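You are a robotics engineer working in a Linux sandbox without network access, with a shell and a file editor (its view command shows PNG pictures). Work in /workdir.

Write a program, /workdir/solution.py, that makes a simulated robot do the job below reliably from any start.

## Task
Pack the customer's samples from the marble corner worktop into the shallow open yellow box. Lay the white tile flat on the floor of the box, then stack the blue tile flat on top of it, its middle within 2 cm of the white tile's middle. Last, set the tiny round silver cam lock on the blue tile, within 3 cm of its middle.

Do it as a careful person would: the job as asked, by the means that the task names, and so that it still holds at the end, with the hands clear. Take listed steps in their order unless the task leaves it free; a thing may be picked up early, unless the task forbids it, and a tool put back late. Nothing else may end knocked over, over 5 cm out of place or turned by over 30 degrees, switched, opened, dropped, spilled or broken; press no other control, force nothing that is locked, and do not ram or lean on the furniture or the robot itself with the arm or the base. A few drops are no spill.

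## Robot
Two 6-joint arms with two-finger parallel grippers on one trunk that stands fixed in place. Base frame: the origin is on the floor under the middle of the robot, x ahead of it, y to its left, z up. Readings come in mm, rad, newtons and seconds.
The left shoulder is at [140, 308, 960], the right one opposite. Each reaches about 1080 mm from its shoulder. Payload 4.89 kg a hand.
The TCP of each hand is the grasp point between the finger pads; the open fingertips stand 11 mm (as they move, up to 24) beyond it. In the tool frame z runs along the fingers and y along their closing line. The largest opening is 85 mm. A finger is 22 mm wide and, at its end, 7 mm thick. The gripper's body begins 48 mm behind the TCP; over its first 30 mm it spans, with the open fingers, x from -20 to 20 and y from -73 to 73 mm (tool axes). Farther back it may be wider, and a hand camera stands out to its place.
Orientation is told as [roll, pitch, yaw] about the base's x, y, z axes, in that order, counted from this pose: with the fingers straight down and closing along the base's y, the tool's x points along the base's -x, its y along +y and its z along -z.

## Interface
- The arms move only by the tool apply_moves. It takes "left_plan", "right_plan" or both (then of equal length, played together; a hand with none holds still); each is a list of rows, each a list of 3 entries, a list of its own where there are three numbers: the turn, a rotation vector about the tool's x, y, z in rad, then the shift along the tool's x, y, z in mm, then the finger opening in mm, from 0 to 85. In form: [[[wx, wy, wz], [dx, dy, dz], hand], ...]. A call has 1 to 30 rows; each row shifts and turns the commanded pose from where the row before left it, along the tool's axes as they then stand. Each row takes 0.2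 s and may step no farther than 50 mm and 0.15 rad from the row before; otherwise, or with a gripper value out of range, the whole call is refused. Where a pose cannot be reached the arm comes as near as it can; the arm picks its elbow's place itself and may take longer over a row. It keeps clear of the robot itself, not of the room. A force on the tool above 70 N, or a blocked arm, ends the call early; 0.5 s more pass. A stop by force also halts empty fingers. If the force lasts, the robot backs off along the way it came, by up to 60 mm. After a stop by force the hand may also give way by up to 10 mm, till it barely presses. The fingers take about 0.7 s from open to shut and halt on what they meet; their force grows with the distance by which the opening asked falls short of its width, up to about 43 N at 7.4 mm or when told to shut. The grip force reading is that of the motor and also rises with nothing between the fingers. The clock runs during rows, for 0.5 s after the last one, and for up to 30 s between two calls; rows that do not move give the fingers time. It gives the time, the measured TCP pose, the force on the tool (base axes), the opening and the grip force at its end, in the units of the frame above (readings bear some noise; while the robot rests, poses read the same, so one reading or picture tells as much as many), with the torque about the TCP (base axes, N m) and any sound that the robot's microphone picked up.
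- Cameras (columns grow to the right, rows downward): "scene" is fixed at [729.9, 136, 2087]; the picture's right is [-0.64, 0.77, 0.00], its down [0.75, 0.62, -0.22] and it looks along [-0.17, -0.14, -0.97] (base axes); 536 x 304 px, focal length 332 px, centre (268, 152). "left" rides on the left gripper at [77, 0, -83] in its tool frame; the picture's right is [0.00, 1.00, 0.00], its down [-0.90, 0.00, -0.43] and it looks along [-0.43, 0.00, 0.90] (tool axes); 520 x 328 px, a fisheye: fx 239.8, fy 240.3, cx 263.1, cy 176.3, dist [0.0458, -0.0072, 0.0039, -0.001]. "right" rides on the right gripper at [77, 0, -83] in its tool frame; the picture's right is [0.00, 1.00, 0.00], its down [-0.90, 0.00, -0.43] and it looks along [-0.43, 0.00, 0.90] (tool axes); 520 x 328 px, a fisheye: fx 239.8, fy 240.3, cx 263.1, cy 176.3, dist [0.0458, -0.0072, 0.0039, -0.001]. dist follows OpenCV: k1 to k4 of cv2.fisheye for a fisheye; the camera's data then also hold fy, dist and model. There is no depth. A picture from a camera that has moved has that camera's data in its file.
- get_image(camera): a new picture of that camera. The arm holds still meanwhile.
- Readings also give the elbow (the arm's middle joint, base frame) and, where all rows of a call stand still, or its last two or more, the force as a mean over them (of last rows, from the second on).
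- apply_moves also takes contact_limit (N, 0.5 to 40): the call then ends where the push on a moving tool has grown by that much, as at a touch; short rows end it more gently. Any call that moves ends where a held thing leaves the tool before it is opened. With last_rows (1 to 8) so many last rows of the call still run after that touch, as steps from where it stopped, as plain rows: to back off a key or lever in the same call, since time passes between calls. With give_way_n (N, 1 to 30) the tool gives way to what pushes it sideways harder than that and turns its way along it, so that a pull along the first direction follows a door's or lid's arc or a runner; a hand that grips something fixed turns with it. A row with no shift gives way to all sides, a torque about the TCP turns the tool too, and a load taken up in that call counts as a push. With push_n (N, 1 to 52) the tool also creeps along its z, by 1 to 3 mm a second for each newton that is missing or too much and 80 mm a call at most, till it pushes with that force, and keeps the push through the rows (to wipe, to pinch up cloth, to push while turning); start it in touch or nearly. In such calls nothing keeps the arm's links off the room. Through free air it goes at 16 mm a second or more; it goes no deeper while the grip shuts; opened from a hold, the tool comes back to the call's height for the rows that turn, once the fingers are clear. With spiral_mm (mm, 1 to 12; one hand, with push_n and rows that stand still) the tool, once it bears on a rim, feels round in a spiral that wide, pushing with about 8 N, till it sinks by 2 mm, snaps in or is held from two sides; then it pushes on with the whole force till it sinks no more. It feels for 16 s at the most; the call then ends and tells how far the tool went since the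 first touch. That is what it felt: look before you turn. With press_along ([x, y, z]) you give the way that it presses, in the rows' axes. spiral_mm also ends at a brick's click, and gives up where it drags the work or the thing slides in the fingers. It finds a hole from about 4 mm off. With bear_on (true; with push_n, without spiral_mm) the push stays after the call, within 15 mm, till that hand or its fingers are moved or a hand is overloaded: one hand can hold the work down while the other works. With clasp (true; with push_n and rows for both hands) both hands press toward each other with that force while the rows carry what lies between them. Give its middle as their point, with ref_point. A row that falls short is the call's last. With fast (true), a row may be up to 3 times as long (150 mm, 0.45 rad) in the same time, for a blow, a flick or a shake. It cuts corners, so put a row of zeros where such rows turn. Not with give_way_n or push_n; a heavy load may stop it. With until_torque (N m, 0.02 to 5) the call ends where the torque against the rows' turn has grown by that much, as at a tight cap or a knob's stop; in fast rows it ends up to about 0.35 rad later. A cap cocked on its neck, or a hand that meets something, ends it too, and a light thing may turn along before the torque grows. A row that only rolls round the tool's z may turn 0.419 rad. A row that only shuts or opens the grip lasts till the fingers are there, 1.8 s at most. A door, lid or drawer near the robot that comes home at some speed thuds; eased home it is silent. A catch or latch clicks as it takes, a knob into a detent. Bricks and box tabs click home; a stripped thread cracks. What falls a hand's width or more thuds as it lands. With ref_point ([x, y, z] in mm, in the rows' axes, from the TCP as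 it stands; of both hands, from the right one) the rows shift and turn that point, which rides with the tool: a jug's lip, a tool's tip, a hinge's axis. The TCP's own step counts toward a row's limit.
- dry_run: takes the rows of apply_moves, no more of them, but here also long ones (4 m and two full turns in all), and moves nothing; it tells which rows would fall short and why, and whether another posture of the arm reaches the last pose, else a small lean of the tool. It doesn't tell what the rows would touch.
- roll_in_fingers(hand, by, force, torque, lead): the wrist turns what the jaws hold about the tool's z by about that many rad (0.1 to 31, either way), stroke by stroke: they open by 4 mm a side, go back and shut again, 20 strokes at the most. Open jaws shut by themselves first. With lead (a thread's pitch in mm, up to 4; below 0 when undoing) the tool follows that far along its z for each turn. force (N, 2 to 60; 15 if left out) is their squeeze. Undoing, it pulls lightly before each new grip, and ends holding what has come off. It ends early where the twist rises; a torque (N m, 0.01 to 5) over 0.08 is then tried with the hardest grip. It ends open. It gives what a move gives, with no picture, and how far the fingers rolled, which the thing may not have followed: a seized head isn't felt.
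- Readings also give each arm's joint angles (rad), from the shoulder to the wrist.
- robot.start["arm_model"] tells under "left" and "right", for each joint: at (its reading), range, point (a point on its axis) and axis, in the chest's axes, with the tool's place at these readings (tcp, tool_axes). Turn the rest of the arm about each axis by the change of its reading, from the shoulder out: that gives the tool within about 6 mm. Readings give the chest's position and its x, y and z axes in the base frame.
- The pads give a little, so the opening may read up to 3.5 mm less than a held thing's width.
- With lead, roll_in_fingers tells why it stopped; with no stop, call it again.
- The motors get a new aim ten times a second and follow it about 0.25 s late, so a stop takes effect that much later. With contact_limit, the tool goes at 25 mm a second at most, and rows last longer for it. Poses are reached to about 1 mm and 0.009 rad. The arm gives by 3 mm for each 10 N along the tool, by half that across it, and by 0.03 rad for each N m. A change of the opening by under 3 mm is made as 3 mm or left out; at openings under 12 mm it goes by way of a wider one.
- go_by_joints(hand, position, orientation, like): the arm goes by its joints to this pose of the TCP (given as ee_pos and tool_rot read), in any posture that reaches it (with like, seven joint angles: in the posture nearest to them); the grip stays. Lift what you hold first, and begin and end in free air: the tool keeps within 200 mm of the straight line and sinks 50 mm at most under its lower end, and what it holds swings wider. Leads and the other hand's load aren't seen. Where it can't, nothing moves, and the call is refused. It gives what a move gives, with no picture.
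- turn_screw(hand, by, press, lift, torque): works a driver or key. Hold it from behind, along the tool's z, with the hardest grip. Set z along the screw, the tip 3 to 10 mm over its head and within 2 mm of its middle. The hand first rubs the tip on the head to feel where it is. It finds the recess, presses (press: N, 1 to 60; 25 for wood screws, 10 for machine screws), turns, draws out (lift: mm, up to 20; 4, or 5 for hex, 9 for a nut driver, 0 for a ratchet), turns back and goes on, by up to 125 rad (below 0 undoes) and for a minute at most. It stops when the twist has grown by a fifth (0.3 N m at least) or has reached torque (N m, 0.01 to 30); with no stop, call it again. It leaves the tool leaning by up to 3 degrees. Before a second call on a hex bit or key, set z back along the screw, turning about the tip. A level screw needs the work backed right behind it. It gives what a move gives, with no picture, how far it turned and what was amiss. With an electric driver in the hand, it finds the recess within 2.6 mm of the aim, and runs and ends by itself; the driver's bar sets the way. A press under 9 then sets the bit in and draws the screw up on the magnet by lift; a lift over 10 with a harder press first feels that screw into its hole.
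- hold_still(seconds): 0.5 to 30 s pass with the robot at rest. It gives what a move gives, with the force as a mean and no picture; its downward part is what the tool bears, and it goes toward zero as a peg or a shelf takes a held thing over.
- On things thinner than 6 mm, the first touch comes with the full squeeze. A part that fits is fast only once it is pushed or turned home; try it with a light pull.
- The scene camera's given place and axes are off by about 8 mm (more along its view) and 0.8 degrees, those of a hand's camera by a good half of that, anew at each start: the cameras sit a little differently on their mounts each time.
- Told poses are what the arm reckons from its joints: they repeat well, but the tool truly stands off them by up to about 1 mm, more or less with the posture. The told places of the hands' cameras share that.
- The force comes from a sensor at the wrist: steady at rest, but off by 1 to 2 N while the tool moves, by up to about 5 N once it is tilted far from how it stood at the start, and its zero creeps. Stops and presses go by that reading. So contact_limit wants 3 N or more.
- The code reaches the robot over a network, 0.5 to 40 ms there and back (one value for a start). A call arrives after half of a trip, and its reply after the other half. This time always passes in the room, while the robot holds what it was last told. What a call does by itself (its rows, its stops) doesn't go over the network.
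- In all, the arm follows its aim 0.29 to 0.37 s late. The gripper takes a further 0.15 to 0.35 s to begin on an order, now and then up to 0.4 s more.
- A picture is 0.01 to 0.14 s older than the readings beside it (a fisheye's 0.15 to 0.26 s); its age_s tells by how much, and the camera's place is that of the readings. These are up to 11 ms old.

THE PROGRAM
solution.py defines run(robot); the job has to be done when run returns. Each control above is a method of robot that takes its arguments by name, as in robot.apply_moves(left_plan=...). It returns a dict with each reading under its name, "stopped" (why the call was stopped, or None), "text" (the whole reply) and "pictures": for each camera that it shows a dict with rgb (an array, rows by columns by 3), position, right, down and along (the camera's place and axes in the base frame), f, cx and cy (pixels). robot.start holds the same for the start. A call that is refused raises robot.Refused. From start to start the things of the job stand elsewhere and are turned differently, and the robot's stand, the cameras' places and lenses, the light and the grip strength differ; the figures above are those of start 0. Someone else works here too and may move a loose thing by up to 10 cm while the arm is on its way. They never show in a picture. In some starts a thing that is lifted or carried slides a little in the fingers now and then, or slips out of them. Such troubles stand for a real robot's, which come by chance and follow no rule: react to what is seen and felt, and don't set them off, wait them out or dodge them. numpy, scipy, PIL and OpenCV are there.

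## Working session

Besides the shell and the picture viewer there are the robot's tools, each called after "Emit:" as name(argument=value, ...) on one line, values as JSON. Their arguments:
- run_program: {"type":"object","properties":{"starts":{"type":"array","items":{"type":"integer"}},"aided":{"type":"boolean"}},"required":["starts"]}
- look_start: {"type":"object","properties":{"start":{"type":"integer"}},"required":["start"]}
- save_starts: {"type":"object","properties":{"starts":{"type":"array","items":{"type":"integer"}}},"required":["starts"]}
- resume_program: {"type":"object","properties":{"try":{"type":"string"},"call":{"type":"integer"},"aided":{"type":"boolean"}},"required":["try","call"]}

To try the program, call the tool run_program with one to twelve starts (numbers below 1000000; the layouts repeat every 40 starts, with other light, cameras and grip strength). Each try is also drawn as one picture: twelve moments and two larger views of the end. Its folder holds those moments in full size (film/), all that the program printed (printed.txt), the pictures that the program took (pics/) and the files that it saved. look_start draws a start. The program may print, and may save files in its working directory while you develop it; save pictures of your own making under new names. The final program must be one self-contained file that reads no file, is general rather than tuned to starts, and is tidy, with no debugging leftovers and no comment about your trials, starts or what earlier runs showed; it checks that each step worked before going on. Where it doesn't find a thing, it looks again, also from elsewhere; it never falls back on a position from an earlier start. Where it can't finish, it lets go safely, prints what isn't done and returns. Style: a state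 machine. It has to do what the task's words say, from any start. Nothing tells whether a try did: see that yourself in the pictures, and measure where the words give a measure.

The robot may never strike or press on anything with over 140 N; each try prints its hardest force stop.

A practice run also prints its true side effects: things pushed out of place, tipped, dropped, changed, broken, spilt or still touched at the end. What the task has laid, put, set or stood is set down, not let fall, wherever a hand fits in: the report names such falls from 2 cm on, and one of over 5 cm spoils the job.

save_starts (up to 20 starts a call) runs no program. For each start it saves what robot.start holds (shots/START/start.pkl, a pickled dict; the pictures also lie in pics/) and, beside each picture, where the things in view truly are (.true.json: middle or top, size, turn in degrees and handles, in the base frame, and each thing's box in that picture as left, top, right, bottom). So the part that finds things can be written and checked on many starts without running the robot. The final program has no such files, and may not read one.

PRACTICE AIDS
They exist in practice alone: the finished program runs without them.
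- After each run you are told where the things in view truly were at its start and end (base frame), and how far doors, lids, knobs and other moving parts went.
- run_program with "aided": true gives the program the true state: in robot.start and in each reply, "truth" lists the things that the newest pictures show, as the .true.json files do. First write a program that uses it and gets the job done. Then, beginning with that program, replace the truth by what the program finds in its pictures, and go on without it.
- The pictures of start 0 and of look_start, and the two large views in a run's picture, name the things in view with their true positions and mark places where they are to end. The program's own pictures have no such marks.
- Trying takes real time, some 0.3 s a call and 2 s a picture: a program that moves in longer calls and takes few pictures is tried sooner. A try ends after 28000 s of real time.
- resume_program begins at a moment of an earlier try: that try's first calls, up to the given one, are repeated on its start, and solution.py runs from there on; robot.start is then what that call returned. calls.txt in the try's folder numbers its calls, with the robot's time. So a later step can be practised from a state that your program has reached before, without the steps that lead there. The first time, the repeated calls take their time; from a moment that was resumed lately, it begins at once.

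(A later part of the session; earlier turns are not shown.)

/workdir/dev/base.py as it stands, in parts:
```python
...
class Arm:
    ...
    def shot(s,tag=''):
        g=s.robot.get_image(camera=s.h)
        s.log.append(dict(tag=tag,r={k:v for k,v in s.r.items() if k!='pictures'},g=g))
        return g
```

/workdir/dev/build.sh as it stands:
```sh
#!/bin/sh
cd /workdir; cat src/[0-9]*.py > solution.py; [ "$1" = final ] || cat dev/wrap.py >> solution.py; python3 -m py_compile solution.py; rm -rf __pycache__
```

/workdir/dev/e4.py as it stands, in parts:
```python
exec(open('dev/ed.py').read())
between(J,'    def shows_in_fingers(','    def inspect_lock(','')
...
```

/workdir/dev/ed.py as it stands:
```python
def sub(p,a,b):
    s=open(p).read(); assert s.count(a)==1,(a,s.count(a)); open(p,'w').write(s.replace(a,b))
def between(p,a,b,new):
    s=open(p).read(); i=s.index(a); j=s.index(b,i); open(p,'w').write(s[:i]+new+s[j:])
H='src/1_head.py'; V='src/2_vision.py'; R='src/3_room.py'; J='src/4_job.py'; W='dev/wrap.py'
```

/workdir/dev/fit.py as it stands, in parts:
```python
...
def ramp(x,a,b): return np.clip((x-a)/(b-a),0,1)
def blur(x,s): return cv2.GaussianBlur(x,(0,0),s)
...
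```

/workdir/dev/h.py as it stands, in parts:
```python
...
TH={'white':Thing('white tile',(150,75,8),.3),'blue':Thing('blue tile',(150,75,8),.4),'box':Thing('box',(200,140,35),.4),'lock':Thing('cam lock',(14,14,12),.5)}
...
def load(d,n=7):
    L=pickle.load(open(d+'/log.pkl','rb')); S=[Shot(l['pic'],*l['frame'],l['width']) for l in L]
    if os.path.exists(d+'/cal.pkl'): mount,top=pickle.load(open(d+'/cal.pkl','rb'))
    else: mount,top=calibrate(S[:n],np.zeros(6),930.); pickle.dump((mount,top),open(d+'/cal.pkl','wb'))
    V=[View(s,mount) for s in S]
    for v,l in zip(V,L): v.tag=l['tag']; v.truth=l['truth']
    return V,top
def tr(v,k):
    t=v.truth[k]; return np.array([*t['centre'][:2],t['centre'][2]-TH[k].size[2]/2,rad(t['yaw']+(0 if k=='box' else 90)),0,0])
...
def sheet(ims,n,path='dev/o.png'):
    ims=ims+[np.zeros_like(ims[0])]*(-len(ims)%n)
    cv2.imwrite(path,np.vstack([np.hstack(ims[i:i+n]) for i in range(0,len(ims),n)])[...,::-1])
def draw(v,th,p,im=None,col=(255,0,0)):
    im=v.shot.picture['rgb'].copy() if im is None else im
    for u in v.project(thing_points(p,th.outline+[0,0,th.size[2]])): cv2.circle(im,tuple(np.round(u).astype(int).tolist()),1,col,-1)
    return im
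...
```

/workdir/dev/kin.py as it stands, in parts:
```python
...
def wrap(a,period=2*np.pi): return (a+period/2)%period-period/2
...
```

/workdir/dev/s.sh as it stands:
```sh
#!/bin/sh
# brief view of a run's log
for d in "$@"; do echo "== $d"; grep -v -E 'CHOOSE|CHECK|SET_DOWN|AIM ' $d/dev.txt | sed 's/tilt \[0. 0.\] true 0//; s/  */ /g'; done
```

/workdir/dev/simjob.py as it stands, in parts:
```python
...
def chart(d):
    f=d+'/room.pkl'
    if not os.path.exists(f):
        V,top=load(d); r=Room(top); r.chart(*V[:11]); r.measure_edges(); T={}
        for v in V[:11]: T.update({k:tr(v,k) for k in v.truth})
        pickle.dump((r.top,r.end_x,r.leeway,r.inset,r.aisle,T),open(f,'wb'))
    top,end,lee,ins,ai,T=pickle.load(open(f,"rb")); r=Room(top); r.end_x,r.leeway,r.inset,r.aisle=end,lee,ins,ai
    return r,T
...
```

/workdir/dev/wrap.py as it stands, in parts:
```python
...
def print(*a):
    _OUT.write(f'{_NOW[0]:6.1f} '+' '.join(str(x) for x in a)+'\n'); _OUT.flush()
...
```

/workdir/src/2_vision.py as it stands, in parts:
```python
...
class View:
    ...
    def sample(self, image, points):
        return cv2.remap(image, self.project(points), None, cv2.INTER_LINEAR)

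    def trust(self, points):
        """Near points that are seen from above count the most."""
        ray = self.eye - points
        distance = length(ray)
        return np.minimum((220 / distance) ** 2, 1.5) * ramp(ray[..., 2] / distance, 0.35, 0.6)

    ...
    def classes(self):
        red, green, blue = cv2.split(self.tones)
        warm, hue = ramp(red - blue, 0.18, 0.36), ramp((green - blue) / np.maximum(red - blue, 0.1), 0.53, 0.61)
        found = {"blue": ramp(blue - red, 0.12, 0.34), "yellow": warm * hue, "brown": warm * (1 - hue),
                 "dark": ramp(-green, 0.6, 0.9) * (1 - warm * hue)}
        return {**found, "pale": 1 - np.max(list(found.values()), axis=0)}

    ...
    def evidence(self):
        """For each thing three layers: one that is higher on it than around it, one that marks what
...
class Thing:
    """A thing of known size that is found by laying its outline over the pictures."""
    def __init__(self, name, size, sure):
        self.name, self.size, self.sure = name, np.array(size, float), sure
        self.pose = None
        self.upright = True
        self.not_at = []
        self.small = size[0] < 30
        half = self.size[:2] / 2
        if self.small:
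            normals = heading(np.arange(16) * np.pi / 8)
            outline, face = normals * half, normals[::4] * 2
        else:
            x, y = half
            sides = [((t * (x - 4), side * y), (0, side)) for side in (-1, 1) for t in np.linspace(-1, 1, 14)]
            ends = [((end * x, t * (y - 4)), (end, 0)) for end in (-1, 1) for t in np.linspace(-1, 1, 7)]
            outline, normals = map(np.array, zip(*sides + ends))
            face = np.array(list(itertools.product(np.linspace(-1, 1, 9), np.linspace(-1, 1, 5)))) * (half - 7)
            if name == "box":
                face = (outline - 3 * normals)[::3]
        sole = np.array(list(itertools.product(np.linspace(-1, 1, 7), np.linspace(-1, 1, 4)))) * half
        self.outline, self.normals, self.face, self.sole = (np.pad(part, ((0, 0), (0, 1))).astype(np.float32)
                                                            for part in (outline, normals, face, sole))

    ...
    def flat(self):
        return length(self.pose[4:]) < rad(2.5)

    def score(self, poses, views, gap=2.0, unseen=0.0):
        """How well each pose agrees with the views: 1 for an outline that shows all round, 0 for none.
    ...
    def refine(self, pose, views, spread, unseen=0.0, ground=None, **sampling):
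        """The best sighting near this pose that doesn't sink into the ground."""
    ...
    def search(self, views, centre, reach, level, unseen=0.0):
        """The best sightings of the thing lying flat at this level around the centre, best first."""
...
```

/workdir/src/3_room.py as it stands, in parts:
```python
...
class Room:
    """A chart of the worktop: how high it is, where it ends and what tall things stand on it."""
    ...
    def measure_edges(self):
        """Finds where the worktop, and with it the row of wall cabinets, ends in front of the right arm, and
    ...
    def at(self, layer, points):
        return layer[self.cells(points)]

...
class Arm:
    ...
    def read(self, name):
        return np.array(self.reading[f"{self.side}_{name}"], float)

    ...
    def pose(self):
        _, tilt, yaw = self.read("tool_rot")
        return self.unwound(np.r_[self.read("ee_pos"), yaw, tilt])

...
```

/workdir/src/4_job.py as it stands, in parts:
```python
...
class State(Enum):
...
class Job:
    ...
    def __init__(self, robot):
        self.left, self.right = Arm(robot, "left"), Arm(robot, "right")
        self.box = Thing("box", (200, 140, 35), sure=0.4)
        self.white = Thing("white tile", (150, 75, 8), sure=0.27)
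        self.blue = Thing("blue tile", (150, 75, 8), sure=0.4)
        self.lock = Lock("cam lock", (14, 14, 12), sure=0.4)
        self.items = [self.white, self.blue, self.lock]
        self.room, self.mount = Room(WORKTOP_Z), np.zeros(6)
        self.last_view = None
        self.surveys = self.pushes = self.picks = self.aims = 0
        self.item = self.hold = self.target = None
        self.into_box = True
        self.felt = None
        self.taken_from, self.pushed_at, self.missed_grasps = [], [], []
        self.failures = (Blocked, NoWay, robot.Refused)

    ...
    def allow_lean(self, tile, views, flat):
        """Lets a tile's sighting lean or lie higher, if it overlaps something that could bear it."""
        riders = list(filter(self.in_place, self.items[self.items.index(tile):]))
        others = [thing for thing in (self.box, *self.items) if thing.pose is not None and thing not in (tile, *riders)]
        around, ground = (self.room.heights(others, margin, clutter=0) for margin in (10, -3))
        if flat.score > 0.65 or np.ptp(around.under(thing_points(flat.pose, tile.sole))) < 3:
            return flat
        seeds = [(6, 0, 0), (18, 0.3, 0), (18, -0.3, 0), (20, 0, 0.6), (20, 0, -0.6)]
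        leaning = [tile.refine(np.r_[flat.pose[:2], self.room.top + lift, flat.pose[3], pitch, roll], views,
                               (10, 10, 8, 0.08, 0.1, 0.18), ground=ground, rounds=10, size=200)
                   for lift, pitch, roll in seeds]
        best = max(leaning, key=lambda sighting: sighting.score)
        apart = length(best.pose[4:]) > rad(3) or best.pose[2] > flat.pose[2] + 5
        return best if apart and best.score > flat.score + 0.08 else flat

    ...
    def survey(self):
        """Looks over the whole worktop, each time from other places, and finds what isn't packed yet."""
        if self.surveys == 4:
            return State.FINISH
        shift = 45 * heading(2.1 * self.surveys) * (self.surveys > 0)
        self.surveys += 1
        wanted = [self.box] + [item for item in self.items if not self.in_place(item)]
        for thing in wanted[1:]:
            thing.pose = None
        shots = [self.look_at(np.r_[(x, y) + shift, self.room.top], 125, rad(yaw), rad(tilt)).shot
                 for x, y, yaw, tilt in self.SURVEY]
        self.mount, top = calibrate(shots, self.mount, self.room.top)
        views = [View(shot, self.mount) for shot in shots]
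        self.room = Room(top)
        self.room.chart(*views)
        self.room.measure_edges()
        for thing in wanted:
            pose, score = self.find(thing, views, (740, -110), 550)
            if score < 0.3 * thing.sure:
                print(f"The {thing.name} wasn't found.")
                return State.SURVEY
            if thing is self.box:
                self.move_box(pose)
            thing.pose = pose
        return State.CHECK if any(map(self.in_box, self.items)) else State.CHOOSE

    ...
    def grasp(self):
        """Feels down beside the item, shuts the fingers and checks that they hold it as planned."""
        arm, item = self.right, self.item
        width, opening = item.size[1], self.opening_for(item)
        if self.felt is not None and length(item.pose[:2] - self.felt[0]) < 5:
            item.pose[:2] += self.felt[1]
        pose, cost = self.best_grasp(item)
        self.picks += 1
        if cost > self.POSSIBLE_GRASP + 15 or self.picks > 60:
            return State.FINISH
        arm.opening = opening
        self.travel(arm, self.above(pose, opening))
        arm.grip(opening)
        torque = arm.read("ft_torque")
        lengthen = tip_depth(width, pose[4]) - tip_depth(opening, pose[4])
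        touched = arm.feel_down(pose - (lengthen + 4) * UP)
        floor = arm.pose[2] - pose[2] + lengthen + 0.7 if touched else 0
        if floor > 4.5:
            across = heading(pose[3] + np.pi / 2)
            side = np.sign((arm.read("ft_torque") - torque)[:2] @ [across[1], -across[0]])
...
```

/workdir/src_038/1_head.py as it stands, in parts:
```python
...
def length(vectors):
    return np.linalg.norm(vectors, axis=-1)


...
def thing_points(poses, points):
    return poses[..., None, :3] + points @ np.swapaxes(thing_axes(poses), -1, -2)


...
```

```bash
cd /workdir; dev/s.sh runs/049_start143 | cut -c1-170; dev/s.sh runs/049_start145 | grep -E "push |truth white|INJECT" | cut -c1-150;  dev/s.sh runs/049_start146 | grep -v -E "find (box|cam)" | cut -c1-220 | sed -n '8,62p'
```

```text
== runs/049_start143
 0.0 PREPARE 
 4.0 SURVEY 
 43.3 find box v10 n11 0.72 [ 451.9 -307.8 930.8] err [-2.1 0.2 1.3] -0.3 
 43.3 find white tile v10 n11 0.07 [1026.9 1.9 930.8] err [1.7 1.6 0.8] 0.0 
 43.3 The white tile wasn't found.
 43.3 SURVEY 
 96.3 find box v21 n11 0.80 [ 451.9 -307. 930.9] err [-1.3 0.5 1.4] -0.3 
 96.3 find white tile v21 n11 0.10 [1026.4 3.3 930.9] err [2.6 0.4 0.9] -0.5 
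 96.3 find blue tile v21 n11 0.68 [842.2 -46.1 930.9] err [-0.8 -1.1 0.9] 0.2 
 96.3 find cam lock v21 n11 0.83 [ 656.1 -398.7 930.9] err [ 1. -0.5 0.9] 0.0 
 96.3 LOCATE WHITE 
 107.5 find white tile v22 n1 0.52 [1026.5 1.6 930.9] err [2. 2.1 0.9] 0.3 
 107.5 PUSH WHITE 
 107.5 push left [ 60.1 -37.5] -126.0 (55, False) tilt 35.0 cost now 39.8 expect [1010.5 -23.2 185.1]
 117.3 key left_mean force [-0.96, -0.09, -0.8] [410.5, -420.3, 1045.1] [-0.1 0. 0.1]
 117.3 key right_mean force [-0.33, 0.44, -0.02] [410.5, -420.3, 1045.1] [-0.1 0. 0.1]
 122.2 SHORT left [988.5 75.1 975.6 2.3 0.6] [-3.1 -3.4 -0.8 -0. 0. ]
 124.3 feel True F -0.5 6.9 above end; pose [988.7 74.9 956.5] [133.3 35.1]
 138.0 truth white [1029.0, 3.0, 934.0] -> [1022.0, -25.0, 934.0] 93.0 tilt 0
 138.0 find box v23 n1 0.61 [ 451.7 -307.4 930.9] err [-1.9 0.6 1.4] -0.6 
 148.5 find white tile v24 n1 0.57 [1020.2 -25.8 930.9] err [1.9 0.7 0.9] -0.3 
 156.5 find blue tile v25 n1 0.83 [841.6 -45.6 930.9] err [-1.4 -0.6 0.9] 0.1 
 156.5 LOCATE WHITE 
 164.8 find white tile v26 n1 0.51 [1019.8 -25.9 930.9] err [2.3 0.8 0.9] -0.3 
 164.8 GRASP WHITE 
 164.8 INJECT 66
 164.8 FINISH WHITE 
 178.4 Not packed as asked: white tile, blue tile, cam lock.
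 63.5 push left [0. 0.] -113.0 (55, True) tilt 0.0 cost now 44.3 expect [882.3 181.6 96.9]
 91.7 truth white [904.0, 233.0, 934.0] -> [890.0, 199.0, 934.0] -172.0 tilt 0
 105.5 push left [ 65. -27.] -90.0 (85, True) tilt 0.0 cost now 41.3 expect [883. 115.5 91.4]
 157.7 push left [ 65. -27.] -90.0 (85, True) tilt 0.0 cost now 41.3 expect [883.2 115.5 91.5]
 209.5 push left [ 65. -27.] -90.0 (85, True) tilt 20.0 cost now 41.2 expect [883.8 115.4 90.3]
 261.0 push left [ 45. -15.] -90.0 (85, True) tilt 0.0 cost now 41.0 expect [888.5 113.2 91.5]
 311.9 push left [ 45. -15.] -90.0 (85, True) tilt 20.0 cost now 41.0 expect [889.1 113. 91. ]
 340.4 truth white [893.0, 198.0, 934.0] -> [894.0, 117.0, 934.0] -175.0 tilt 0
 360.3 push left [ 45. -15.] -90.0 (55, True) tilt 20.0 cost now 37.2 expect [891.8 61.3 92.9]
 386.3 truth white [894.0, 117.0, 934.0] -> [894.0, 65.0, 934.0] -175.0 tilt 0
 404.8 INJECT -33
 467.4 truth white [640.0, -232.0, 979.0] -> [639.0, -232.0, 938.0] -111.0 tilt 0
 471.9 INJECT -67
 57.5 GRASP WHITE 
 57.5 INJECT 69
 65.1 key left_mean force [0.1, -0.16, 0.29] [936.3, 72.2, 967.2] [ 0.5 35. -174.7]
 65.1 key right_mean force [1.05, 0.8, -1.13] [936.3, 72.2, 967.2] [ 0.5 35. -174.7]
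 67.2 feel True F -0.3 2.4 above end; pose [937.2 73.6 945.7] [184.9 34.9]
 70.3 fingers v12 False err [-68.8 0.1 0.9] -0.7 
 70.3 The fingers didn't get a proper hold of the white tile.
 90.0 find white tile v14 n1 0.42 [874.6 69.1 931.8] err [ 1.3 -1.3 1.8] -0.7 
 92.8 find white tile v15 n2 0.56 [876.2 69.1 931.8] err [-0.3 -1. 1.8] -0.2 
 92.8 LOCATE WHITE 
 95.2 find white tile v16 n1 0.43 [875.4 69.4 931.8] err [ 0.4 -1.5 1.8] 0.0 
 95.2 GRASP WHITE 
 99.9 feel True F 0.9 2.2 above end; pose [871. 68.4 944.2] [ 4.9 -20.2]
 103.0 fingers v17 True err [0.6 0.2 0.7] 0.5 
 103.0 CARRY WHITE 
 105.3 The white tile slipped out of the fingers.
 105.3 RECOVER WHITE 
 105.7 STOP row 1 (right hand): the held thing left the tool; t [870.6, 69.3, 963.6] [ -0.2 -19.7 5.4] w 60.4 was None F [0.9, 0.1, -1.2]
 105.7 The white tile slipped out of the fingers.
 105.7 RECOVER WHITE 
 115.0 find white tile v19 n1 0.52 [875.9 71.1 931.8] err [ 0. -1.1 1.8] 1.0 
 115.0 LOCATE WHITE 
 117.3 find white tile v20 n1 0.49 [875.3 70.8 931.8] err [ 0.6 -0.9 1.8] 0.7 
 117.3 GRASP WHITE 
 121.7 feel True F 0.1 2.0 above end; pose [870.7 70.4 944. ] [ 5.7 -19.8]
 124.8 truth white [876.0, 70.0, 934.0] -> [820.0, 66.0, 934.0] 96.0 tilt 0
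 124.8 fingers v21 False err [-55.5 1.1 0.5] -0.3 
 124.8 The fingers didn't get a proper hold of the white tile.
 135.8 find white tile v23 n1 0.53 [820. 66.8 931.8] err [-0.1 -0.8 1.8] -0.7 
 138.1 find white tile v24 n2 0.62 [820. 66.2 931.8] err [ 0. -0.2 1.8] -0.4 
 138.1 LOCATE WHITE 
 140.4 find white tile v25 n1 0.60 [819.9 66.5 931.8] err [ 0. -0.5 1.8] -1.0 
 140.4 GRASP WHITE 
 144.9 feel True F 1.0 2.3 above end; pose [817.3 66.2 942.9] [ 4.8 -9.8]
 148.0 fingers v26 True err [0.1 0.3 0.7] -0.7 
 148.0 CARRY WHITE 
 152.0 STOP row 5 (right hand): the held thing left the tool; t [807.2, -28.3, 961.9] [ 0.5 -10.2 -4.7] w 60.4 was 75.2 F [0.2, 0.2, -0.3]
 152.0 The white tile slipped out of the fingers.
 152.0 RECOVER WHITE 
 157.2 truth white [820.0, 67.0, 934.0] -> [817.0, 37.0, 934.0] 92.0 tilt 0
 161.9 find white tile v28 n1 0.50 [816.3 37.8 931.8] err [ 0.7 -0.9 1.8] 0.5 
 164.2 find white tile v29 n2 0.59 [816.7 37.5 931.8] err [ 0.3 -0.5 1.8] 0.2 
 167.5 find blue tile v30 n1 0.84 [ 770.4 -189.3 931.8] err [0.4 0.7 1.8] 0.3 
 167.5 LOCATE WHITE 
 170.8 find white tile v31 n1 0.54 [816.9 37.1 931.8] err [ 0.1 -0.1 1.8] 0.2 
 170.8 GRASP WHITE 
 175.5 feel True F 1.1 2.2 above end; pose [817.2 36.9 941.1] [2. 0.]
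 178.6 fingers v32 True err [0.2 0.4 0.7] 0.0 
 178.6 CARRY WHITE 
 191.3 key stops so far 1, the hardest at 70 N [543.7, -217.1, 960.8] [ 0.5 0. -13.7]
 191.3 STOP row 12 (right hand): the force on the tool passed i [543.7, -217.1, 960.8] [ 0.5 0. -13.7] w 61.1 was 74.9 F [-2.3, 0.6, 5.7]
 191.3 The white tile slipped out of the fingers.
 191.3 RECOVER WHITE 
 197.1 truth white [544.0, -219.0, 978.0] -> [546.0, -215.0, 938.0] 76.0 tilt 0
 197.1 find white tile v34 n1 0.55 [ 546.9 -213.3 935.8] err [-0.5 -1.8 1.8] 0.5 
```

```bash
cd /workdir; cat > dev/t8.py <<'E'
exec(open('dev/h.py').read())
V,top=load('runs/049_start143'); th=TH['white']; t=tr(V[10],'white'); t[2]=top
ims=[]
for i in (2,7,8,9,10,21):
    v=V[i]; print(i,th.score(t[None],[v]),v.trust(t[None,:3]),v.shot.tcp,v.eye)
    ims.append(draw(v,th,t) if i in(2,7) else v.shot.picture['rgb'])
print(th.score(t[None],V[:11]))
sheet(ims,2)
E
python3 dev/t8.py
```

```text
2 [-0.43] [0.25] [ 779.9   -9.6 1055.2] [ 704.55   -5.33 1141.81]
7 [-0.4] [0.28] [ 759.1 -183.2 1037.7] [ 777.69 -193.84 1150.28]
8 [-0.14] [0.53] [ 798.9   47.6 1043.6] [ 828.84   36.76 1153.46]
9 [-0.42] [0.2] [ 771.   236.7 1025.4] [ 772.7   231.6  1140.16]
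10 [0.1] [0.9] [ 929.7   18.8 1026.7] [ 930.4    12.85 1141.14]
21 [0.16] [0.79] [ 906.8   58.1 1026.6] [ 907.82   52.64 1141.08]
[-0.04]
```

View /workdir/dev/o.png

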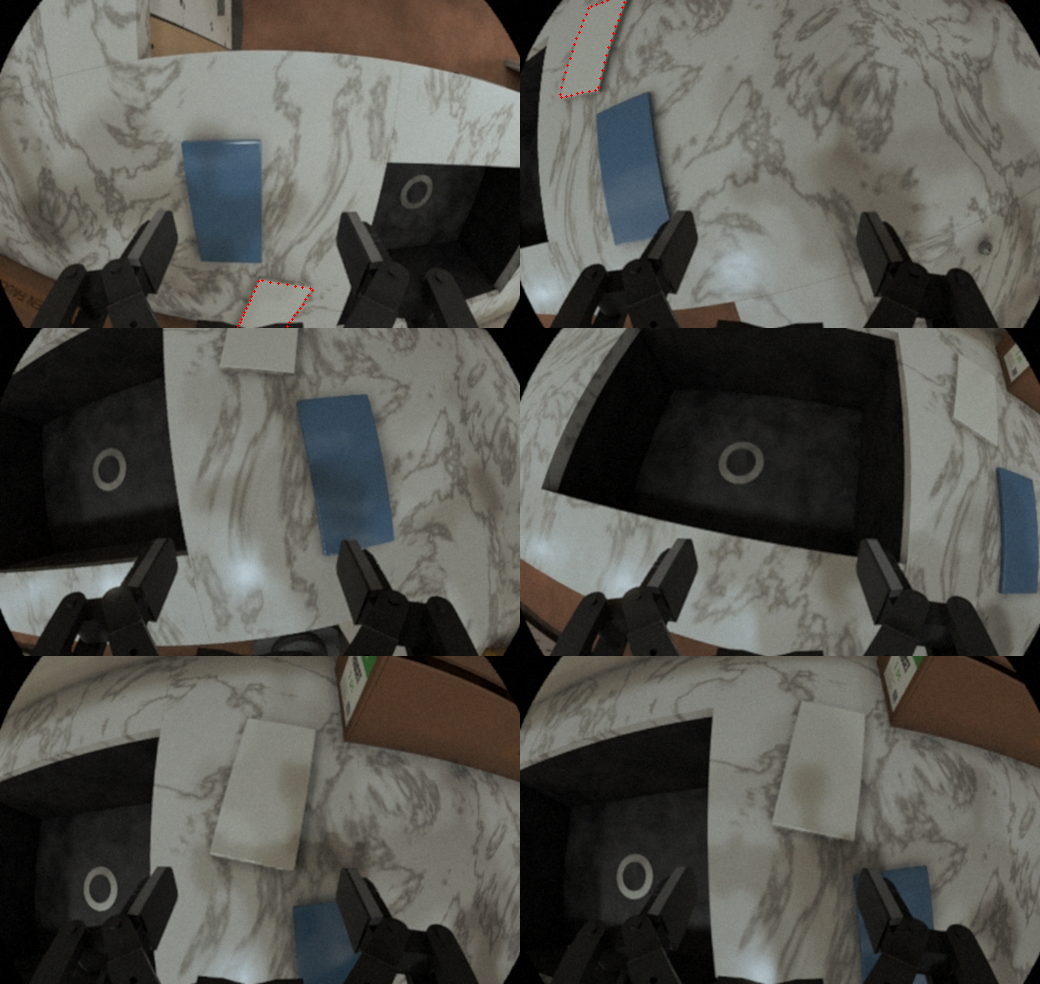

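```bash
cd /workdir; cat > dev/t9.py <<'E'
"""survey scores of the white tile: true candidate against the best false one"""
exec(open('dev/h.py').read())
import multiprocessing as mp
cv2.setNumThreads(1)
def one(d):
    V,top=load(d); n=11 if int(d[5:8])>=45 else 10
    if 'white' not in V[n-1].truth: return
    V=V[:n]; th=TH['white']; th.pose=None; t=tr(V[-1],'white'); t[2]=top
    S=th.search(V,(740,-110),550,top)
    room=Room(top); room.chart(*V); room.measure_edges()
    S=[(s.pose,s.score-0.3*(room.at(room.inset,s.pose)==0)) for s in S]
    good=[s for p,s in S if length(p[:2]-t[:2])<20]; bad=[s for p,s in S if length(p[:2]-t[:2])>90]
    fg=[]
    for v in V:
        f=v.sample(v.evidence['white tile'],thing_points(t[None],th.face+[0,0,8]))[0]; w=f[:,2]*v.trust(t[None,:3])
        g=cv2.split(v.tones)[1]; vein=np.abs(blur(g,1.)-blur(g,2.5)); vv=v.sample(vein,thing_points(t[None],th.face+[0,0,8]))[0]
        fg.append(((f[:,1]*w).sum(),w.sum(),(vv*w).sum()))
    fg=np.sum(fg,0); b=np.median([np.median(v.shot.picture['rgb'][...,1]) for v in V])
    return d[5:],max(good,default=-9),max(bad,default=-9),fg[0]/fg[1],fg[2]/fg[1]*1000,b,t[:2]
if __name__=='__main__':
    D=[d for d in sorted(glob.glob('runs/03[4-8]*')+glob.glob('runs/04*')) if os.path.exists(d+'/cal.pkl') and os.path.getsize(d+'/log.pkl')>6e6]
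    D=list({d.split('start')[1]:d for d in D}.values())
    with mp.Pool(2) as p: R=[r for r in p.map(one,D,1) if r]
    R.sort(key=lambda r:r[1])
    for r in R[:14]: print(r[0],'true %.2f false %.2f foreign %.2f vein %.1f bright %d'%r[1:6],r[6])
    print(len(R),'median true',np.median([r[1] for r in R]),'false max',np.sort([r[2] for r in R])[-6:],'min margin',np.sort([r[1]-r[2] for r in R])[:6])
E
time timeout 550 python3 dev/t9.py
```

```text
049_start143 true 0.08 false -0.13 foreign 0.75 vein 9.0 bright 115 [1029.    3.]
048_start108 true 0.13 false -0.16 foreign 0.68 vein 9.8 bright 133 [1044.   87.]
046_start68 true 0.20 false 0.01 foreign 0.63 vein 10.6 bright 137 [1044.   87.]
046_start63 true 0.23 false -0.01 foreign 0.58 vein 8.1 bright 137 [1029.    3.]
048_start102 true 0.24 false -0.09 foreign 0.63 vein 7.9 bright 131 [1015.   12.]
034_start139 true 0.24 false -0.14 foreign 0.70 vein 11.1 bright 126 [1034.   38.]
048_start103 true 0.26 false 0.02 foreign 0.55 vein 7.2 bright 141 [1029.    3.]
035_start163 true 0.27 false -0.19 foreign 0.60 vein 10.4 bright 134 [925.  47.]
038_start175 true 0.30 false 0.01 foreign 0.49 vein 6.5 bright 141 [949.  27.]
035_start135 true 0.30 false -0.06 foreign 0.55 vein 7.4 bright 98 [949.  27.]
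048_start105 true 0.31 false -9.00 foreign 0.67 vein 13.3 bright 149 [904. 233.]
046_start62 true 0.31 false -0.05 foreign 0.60 vein 7.3 bright 133 [1015.   12.]
034_start126 true 0.31 false -0.17 foreign 0.45 vein 6.8 bright 159 [987.  49.]
034_start59 true 0.32 false -0.12 foreign 0.56 vein 12.6 bright 142 [1034.   38.]
66 median true 0.43896061182022095 false max [0.01 0.01 0.01 0.01 0.02 0.05] min margin [0.19 0.21 0.24 0.24 0.28 0.29]
real	1m25.287s
user	2m43.704s
sys	0m4.728s
```

```bash
cd /workdir; grep -H -E "find white tile v[0-9]+ n[12] " runs/03[3-9]*/dev.txt runs/04*/dev.txt | sed 's/runs.//; s/.dev.txt: */ /; s/tilt.*//; s/  */ /g' | sort -k8,8n | awk '{print}' | head -32 | cut -c1-130; grep -h -E "find white tile v[0-9]+ n[12] " runs/03[3-9]*/dev.txt runs/04*/dev.txt | wc -l
```

```text
048_start102 61.5 find white tile v11 n1 0.02 [1013.1 11.2 931.7] err [-0.9 -1.8 1.7] 1.5 
049_start241 79.0 find white tile v13 n1 0.06 [836.7 -16.4 931.7] err [-2.2 1.7 1.7] -0.3 
048_start102 106.6 find white tile v14 n1 0.12 [964.8 -40.6 931.7] err [-5.3 -0.9 1.7] -1.3 
034_start130 77.5 find white tile v12 n1 0.14 [824.5 -20.3 930.4] err [-161.3 -20.5 0.4] 76.5 
038_start175 52.6 find white tile v10 n1 0.18 [947.1 26.1 931.5] err [-0.7 -2. 1.5] 0.1 
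035_start135 56.9 find white tile v10 n1 0.19 [948.4 25.3 930.9] err [ 0.8 -1.6 0.9] 0.0 
035_start163 78.8 find white tile v12 n1 0.25 [852.6 43.6 931.9] err [-1.1 -1.3 1.9] 0.5 
038_start215 97.8 find white tile v14 n1 0.27 [916.8 -5.7 931.9] err [-2.2 -0.6 1.9] 0.9 
046_start62 152.4 find white tile v18 n1 0.28 [959.9 -44.7 930.8] err [-1.9 -0.8 0.8] 0.2 
035_start135 109.6 find white tile v15 n1 0.29 [918.2 -4.9 930.9] err [ 0.6 -0.7 0.9] 0.3 
033_start120 56.8 find white tile v10 n1 0.31 [892.9 4.3 930.8] err [ 2.4 -0.4 0.8] -1.2 
046_start100 86.2 find white tile v14 n1 0.31 [840.3 260.3 930.5] err [-2.6 -2.6 0.5] 0.4 
049_start145 295.9 find white tile v32 n1 0.31 [891.8 196.7 931. ] err [ 1.2 -1.3 1. ] 0.7 
038_start215 55.9 find white tile v10 n1 0.32 [947.1 26.5 931.9] err [-0.9 -1.7 1.9] 0.3 
046_start66 56.5 find white tile v11 n1 0.32 [875.2 68.1 930.3] err [ 0.8 -0.2 0.3] -0.1 
048_start102 114.6 find white tile v15 n2 0.32 [966.1 -40.6 931.7] err [-4.1 -0.3 1.7] -0.8 
048_start102 69.5 find white tile v12 n2 0.33 [1011.1 12.3 931.7] err [-3.2 -2.2 1.7] 0.7 
048_start109 59.0 find white tile v11 n1 0.33 [1014. -27.8 932. ] err [ 2.1 -2.2 2. ] 0.2 
034_start130 82.1 find white tile v13 n2 0.34 [976. 36.5 930.4] err [-0.9 0.7 0.4] -0.3 
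048_start105 139.8 find white tile v17 n1 0.34 [890.9 200.3 931.2] err [-1.3 0.1 1.2] 0.9 
048_start105 189.0 find white tile v22 n1 0.35 [890.9 199.9 931.2] err [-0.9 -0. 1.2] 1.5 
035_start134 70.8 find white tile v12 n1 0.36 [908. 27.2 930.8] err [ 0.2 -1. 0.8] -0.8 
035_start135 106.3 find white tile v14 n2 0.36 [918. -5.5 930.9] err [ 0.6 -1.4 0.9] 0.5 
033_start52 56.1 find white tile v10 n1 0.38 [849. 95.3 931.6] err [-1.9 1.9 1.6] 0.5 
035_start132 53.0 find white tile v10 n1 0.38 [851.1 95.4 931.1] err [-1.6 -0.2 1.1] 0.7 
033_start7 74.9 find white tile v12 n1 0.39 [790.3 -0.9 930.5] err [ 1.5 -1.7 0.5] -0.1 
034_start130 94.3 find white tile v16 n1 0.39 [975.2 35.5 930.4] err [-1.9 -0.1 0.4] 0.2 
038_start215 95.4 find white tile v13 n2 0.39 [916.6 -5.9 931.9] err [-2.3 -0.8 1.9] 0.9 
046_start66 79.8 find white tile v16 n1 0.39 [875.5 68.5 930.3] err [0.5 0.4 0.3] -0.1 
049_start145 245.7 find white tile v27 n1 0.39 [891.6 196.8 931. ] err [ 1.2 -0.5 1. ] -0.2 
034_start126 87.6 find white tile v12 n1 0.40 [964.3 5. 930.8] err [ 0.7 -0.2 0.8] 0.4 
035_start135 103.9 find white tile v13 n1 0.40 [916.6 -5.1 930.9] err [-0.8 -1.6 0.9] 0.6 
460
```

```bash
cd /workdir; cat > dev/t8.py <<'E'
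exec(open('dev/h.py').read())
ims=[]; th=TH['white']
for d,i in (('048_start102',11),('049_start241',13),('038_start175',10),('049_start143',10)):
    V,top=load('runs/'+d); v=V[i]; t=tr(v,'white'); t[2]=top
    p,s=th.refine(t,[v],(3,3,0,.02,0,0))
    f=v.sample(v.evidence['white tile'],thing_points(p[None],th.face+[0,0,8]))[0]
    print(d,s,'foreign',(f[:,1]*f[:,2]).sum()/f[:,2].sum(),v.trust(p[None,:3]))
    g=cv2.split(v.tones)[1]; veins=ramp(np.abs(blur(g,1.)-blur(g,2.5)),.002,.015)
    ims+=[draw(v,th,p),(np.dstack([1-v.classes['pale'],veins,veins])*255).astype(np.uint8)]
sheet(ims,2)
E
python3 dev/t8.py
```

```text
048_start102 0.022881866 foreign 0.56066847 [0.82]
049_start241 0.05137226 foreign 0.44940755 [0.69]
038_start175 0.17720047 foreign 0.44628125 [1.35]
049_start143 0.37550336 foreign 0.47342026 [0.9]
```

View /workdir/dev/o.png

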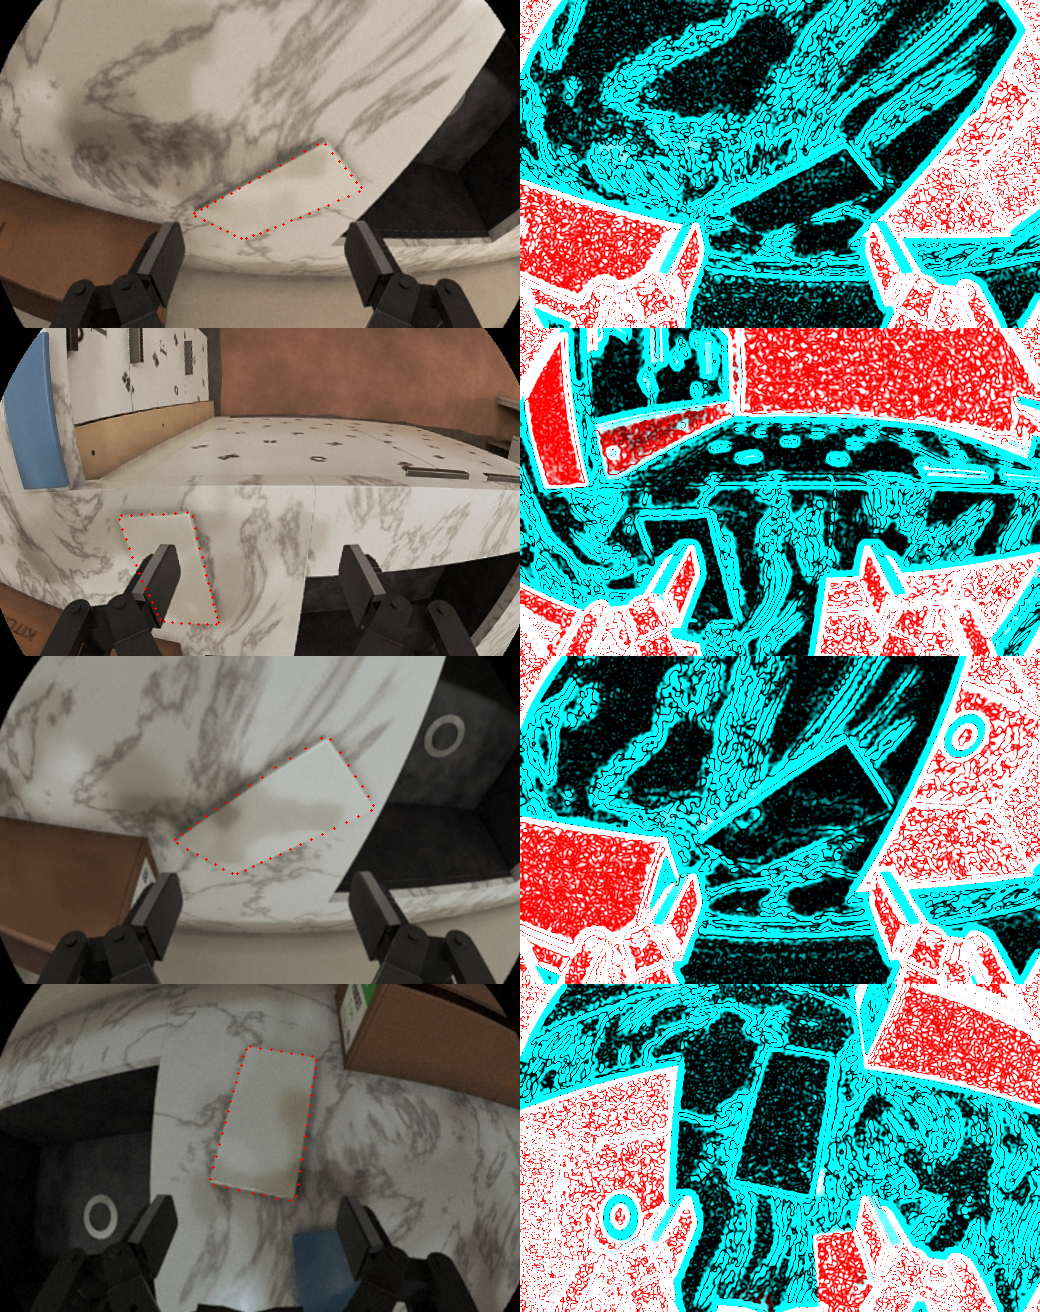

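```bash
cd /workdir; cat > dev/t10.py <<'E'
"""close looks at the white tile: true against false scores for several insets of the face samples"""
exec(open('dev/h.py').read())
import multiprocessing as mp, re
cv2.setNumThreads(1)
INS=(7,10,13)
def one(d):
    idx=[(int(a),int(b),float(z)) for a,b,z in re.findall(r'find white tile v(\d+) n([12]) \S+ \[ *\S+ +\S+ +(\S+) *\].*true 0',open(d+'/dev.txt').read())]
    idx=[x for x in idx if x[2]<933.5][:4]
    if not idx: return []
    V,top=load(d); out=[]
    for i,n,z in idx:
        vs=V[i-n+1:i+1]; t=tr(V[i],'white'); t[2]=top; row=[]
        for ins in INS:
            th=Thing('white tile',(150,75,8),.3); th.face=(th.face*[(75-ins)/68,(37.5-ins)/30.5,1]).astype(np.float32)
            S=th.search(vs,t,130,top)
            good=[s for s in S if length(s.pose[:2]-t[:2])<9 and abs(wrap(s.pose[3]-t[3],np.pi))<.07]; bad=[s.score for s in S if not any(s is g for g in good)]
            row+=[good[0].score if good else -1,max(bad,default=-.5),length(good[0].pose[:2]-t[:2]) if good else 9]
        out.append((f'{d[5:]} v{i} n{n}',row))
    return out
if __name__=='__main__':
    D=[d for d in sorted(glob.glob('runs/03[4-8]*')+glob.glob('runs/04*')) if os.path.exists(d+'/cal.pkl') and os.path.getsize(d+'/log.pkl')>6e6]
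    with mp.Pool(2) as p: R=sum(p.map(one,D,1),[])
    pickle.dump(R,open('dev/t10.pkl','wb')); A=np.array([r[1] for r in R])
    for k,ins in enumerate(INS):
        g,b,e=A[:,3*k:3*k+3].T; print(ins,len(g),'true',np.quantile(g,[.01,.03,.1,.5]),'false',np.quantile(b,[.5,.9,.97,.99,1]),'margin',np.quantile(g-b,[0,.01,.03,.1,.5]),'err',e.mean())
    for i in np.argsort(A[:,0])[:10]: print(R[i][0],A[i].reshape(-1,3)[:,:2].ravel())
    for i in np.argsort(-A[:,7])[:6]: print('bad',R[i][0],A[i].reshape(-1,3)[:,:2].ravel())
E
time timeout 570 python3 dev/t10.py
```

```text
7 202 true [0.06 0.19 0.4  0.61] false [0.01 0.23 0.44 0.48 0.5 ] margin [-1.29  0.07  0.18  0.29  0.55] err 1.6863965716433131
10 202 true [0.31 0.35 0.5  0.68] false [0.06 0.27 0.39 0.44 0.49] margin [-0.01  0.2   0.26  0.34  0.62] err 1.7145534308784232
13 202 true [0.32 0.42 0.52 0.69] false [0.1  0.27 0.39 0.48 0.49] margin [-0.01  0.24  0.26  0.37  0.58] err 1.6650925838022865
035_start132 v10 n1 [-1.    0.29  0.48  0.31  0.52  0.14]
048_start102 v11 n1 [ 0.02 -0.07  0.34 -0.12  0.42 -0.04]
049_start241 v13 n1 [ 0.06 -0.01  0.14 -0.12  0.16 -0.08]
034_start130 v12 n1 [ 0.11 -0.04  0.35 -0.03  0.46  0.  ]
048_start102 v14 n1 [ 0.12 -0.11  0.36 -0.09  0.32 -0.11]
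038_start175 v10 n1 [ 0.18 -0.11  0.4  -0.5   0.34 -0.15]
035_start135 v10 n1 [ 0.19 -0.16  0.32 -0.18  0.42 -0.14]
035_start163 v12 n1 [ 0.25 -0.19  0.17 -0.25  0.26  0.01]
038_start215 v14 n1 [ 0.27  0.09  0.35  0.09  0.46 -0.1 ]
046_start100 v14 n1 [ 0.31 -0.07  0.44  0.08  0.49  0.09]
bad 045_start20 v18 n1 [ 0.78  0.49  0.85 -0.5   0.85  0.49]
bad 049_start242 v15 n2 [0.69 0.44 0.72 0.41 0.78 0.48]
bad 049_start145 v14 n2 [ 0.74 -0.5   0.74 -0.5   0.75  0.48]
bad 048_start179 v11 n1 [0.8  0.03 0.85 0.16 0.84 0.46]
bad 035_start131 v10 n1 [ 0.73 -0.5   0.82 -0.5   0.83  0.44]
bad 048_start103 v11 n1 [0.58 0.15 0.71 0.41 0.67 0.42]
real	1m8.511s
user	2m8.068s
sys	0m6.174s
```

```bash
cd /workdir; cat > dev/t11.py <<'E'
exec(open('dev/h.py').read())
import multiprocessing as mp, re
cv2.setNumThreads(1)
def one(d):
    idx=[(k,int(a),int(b),int(t)) for k,a,b,t in re.findall(r'find (white|blue) tile v(\d+) n([12]) .*true (\d+)',open(d+'/dev.txt').read()) if int(t)>3][:4]
    if not idx: return []
    V,top=load(d); out=[]
    for k,i,n,tilt in idx:
        vs=V[i-n+1:i+1]; t=tr(V[i],k); row=[]
        for ins in (7,10):
            th=Thing(k+' tile',(150,75,8),.3); th.face=(th.face*[(75-ins)/68,(37.5-ins)/30.5,1]).astype(np.float32)
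            row.append(max([s.score for lv in (top,top+4,top+12) for s in th.search(vs,t,130,lv)],default=-1))
        out.append((f'{d[5:]} {k} v{i} n{n} tilt {tilt}',row))
    return out
if __name__=='__main__':
    D=[d for d in sorted(glob.glob('runs/03*')+glob.glob('runs/04*')) if os.path.exists(d+'/cal.pkl') and os.path.getsize(d+'/log.pkl')>6e6]
    with mp.Pool(2) as p: R=sum(p.map(one,D,1),[])
    R.sort(key=lambda r:-r[1][1]); print(len(R))
    for r in R[:14]: print(r[0],np.array(r[1]))
E
time timeout 570 python3 dev/t11.py
```

```text
35
030_start49 blue v17 n1 tilt 9 [0.75 0.76]
030_start49 blue v16 n2 tilt 9 [0.74 0.74]
030_start49 blue v15 n1 tilt 9 [0.72 0.72]
030_start41 white v16 n2 tilt 9 [0.69 0.71]
030_start41 white v17 n1 tilt 9 [0.66 0.69]
030_start41 white v19 n1 tilt 4 [0.6  0.68]
030_start41 white v15 n1 tilt 9 [0.66 0.67]
035_start160 blue v21 n1 tilt 12 [0.64 0.65]
031_start86 blue v22 n1 tilt 16 [0.62 0.62]
035_start160 blue v22 n2 tilt 12 [0.61 0.61]
046_start61 white v21 n1 tilt 14 [0.53 0.61]
049_start144 white v29 n2 tilt 15 [0.51 0.6 ]
032_start91 blue v17 n2 tilt 9 [0.6 0.6]
046_start61 white v20 n2 tilt 14 [0.52 0.6 ]
real	0m32.642s
user	0m59.113s
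sys	0m3.483s
```

```bash
cd /workdir; python3 - <<'E'
exec(open('dev/ed.py').read())
sub(V,"* (half - 7)","* (half - 10)")
sub(J,"if flat.score > 0.65 or","if flat.score > 0.7 or")
sub(J,"if score < 0.3 * thing.sure:","if score < thing.sure - 0.3:")
sub(J,'''        if cost > self.POSSIBLE_GRASP + 15 or self.picks > 60:
            return State.FINISH
''','''        if cost > self.POSSIBLE_GRASP + 15 or self.picks > 60:
            print(f"No way to grasp the {item.name} was found.")
            return State.SURVEY
''')
E
time timeout 550 python3 dev/t9.py
```

```text
049_start143 true 0.39 false -0.10 foreign 0.46 vein 5.3 bright 115 [1029.    3.]
048_start102 true 0.47 false -0.06 foreign 0.41 vein 4.9 bright 131 [1015.   12.]
048_start108 true 0.48 false -0.16 foreign 0.37 vein 4.9 bright 133 [1044.   87.]
034_start126 true 0.48 false -0.10 foreign 0.28 vein 3.7 bright 159 [987.  49.]
035_start135 true 0.48 false -0.01 foreign 0.35 vein 4.3 bright 98 [949.  27.]
034_start125 true 0.49 false -0.07 foreign 0.32 vein 4.6 bright 116 [1025.   45.]
041_start22 true 0.49 false 0.01 foreign 0.33 vein 4.0 bright 120 [1015.   12.]
046_start62 true 0.50 false 0.01 foreign 0.29 vein 3.7 bright 133 [1015.   12.]
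035_start137 true 0.52 false -0.07 foreign 0.29 vein 4.1 bright 166 [909.  67.]
035_start163 true 0.53 false -0.24 foreign 0.36 vein 5.1 bright 134 [925.  47.]
046_start63 true 0.53 false 0.03 foreign 0.32 vein 3.8 bright 137 [1029.    3.]
034_start139 true 0.53 false -0.09 foreign 0.34 vein 5.4 bright 126 [1034.   38.]
048_start103 true 0.54 false 0.13 foreign 0.28 vein 3.3 bright 141 [1029.    3.]
038_start175 true 0.54 false 0.06 foreign 0.26 vein 3.8 bright 141 [949.  27.]
66 median true 0.6568707525730133 false max [0.06 0.07 0.08 0.09 0.11 0.13] min margin [0.41 0.48 0.48 0.49 0.49 0.49]
real	1m27.706s
user	2m48.671s
sys	0m5.053s
```

```bash
cd /workdir; sed -i 's/(150, 75, 8), sure=0.27)/(150, 75, 8), sure=0.3)/' src/4_job.py; dev/build.sh; grep -n "^INJECT" solution.py
```

```text
1573:INJECT=False
```

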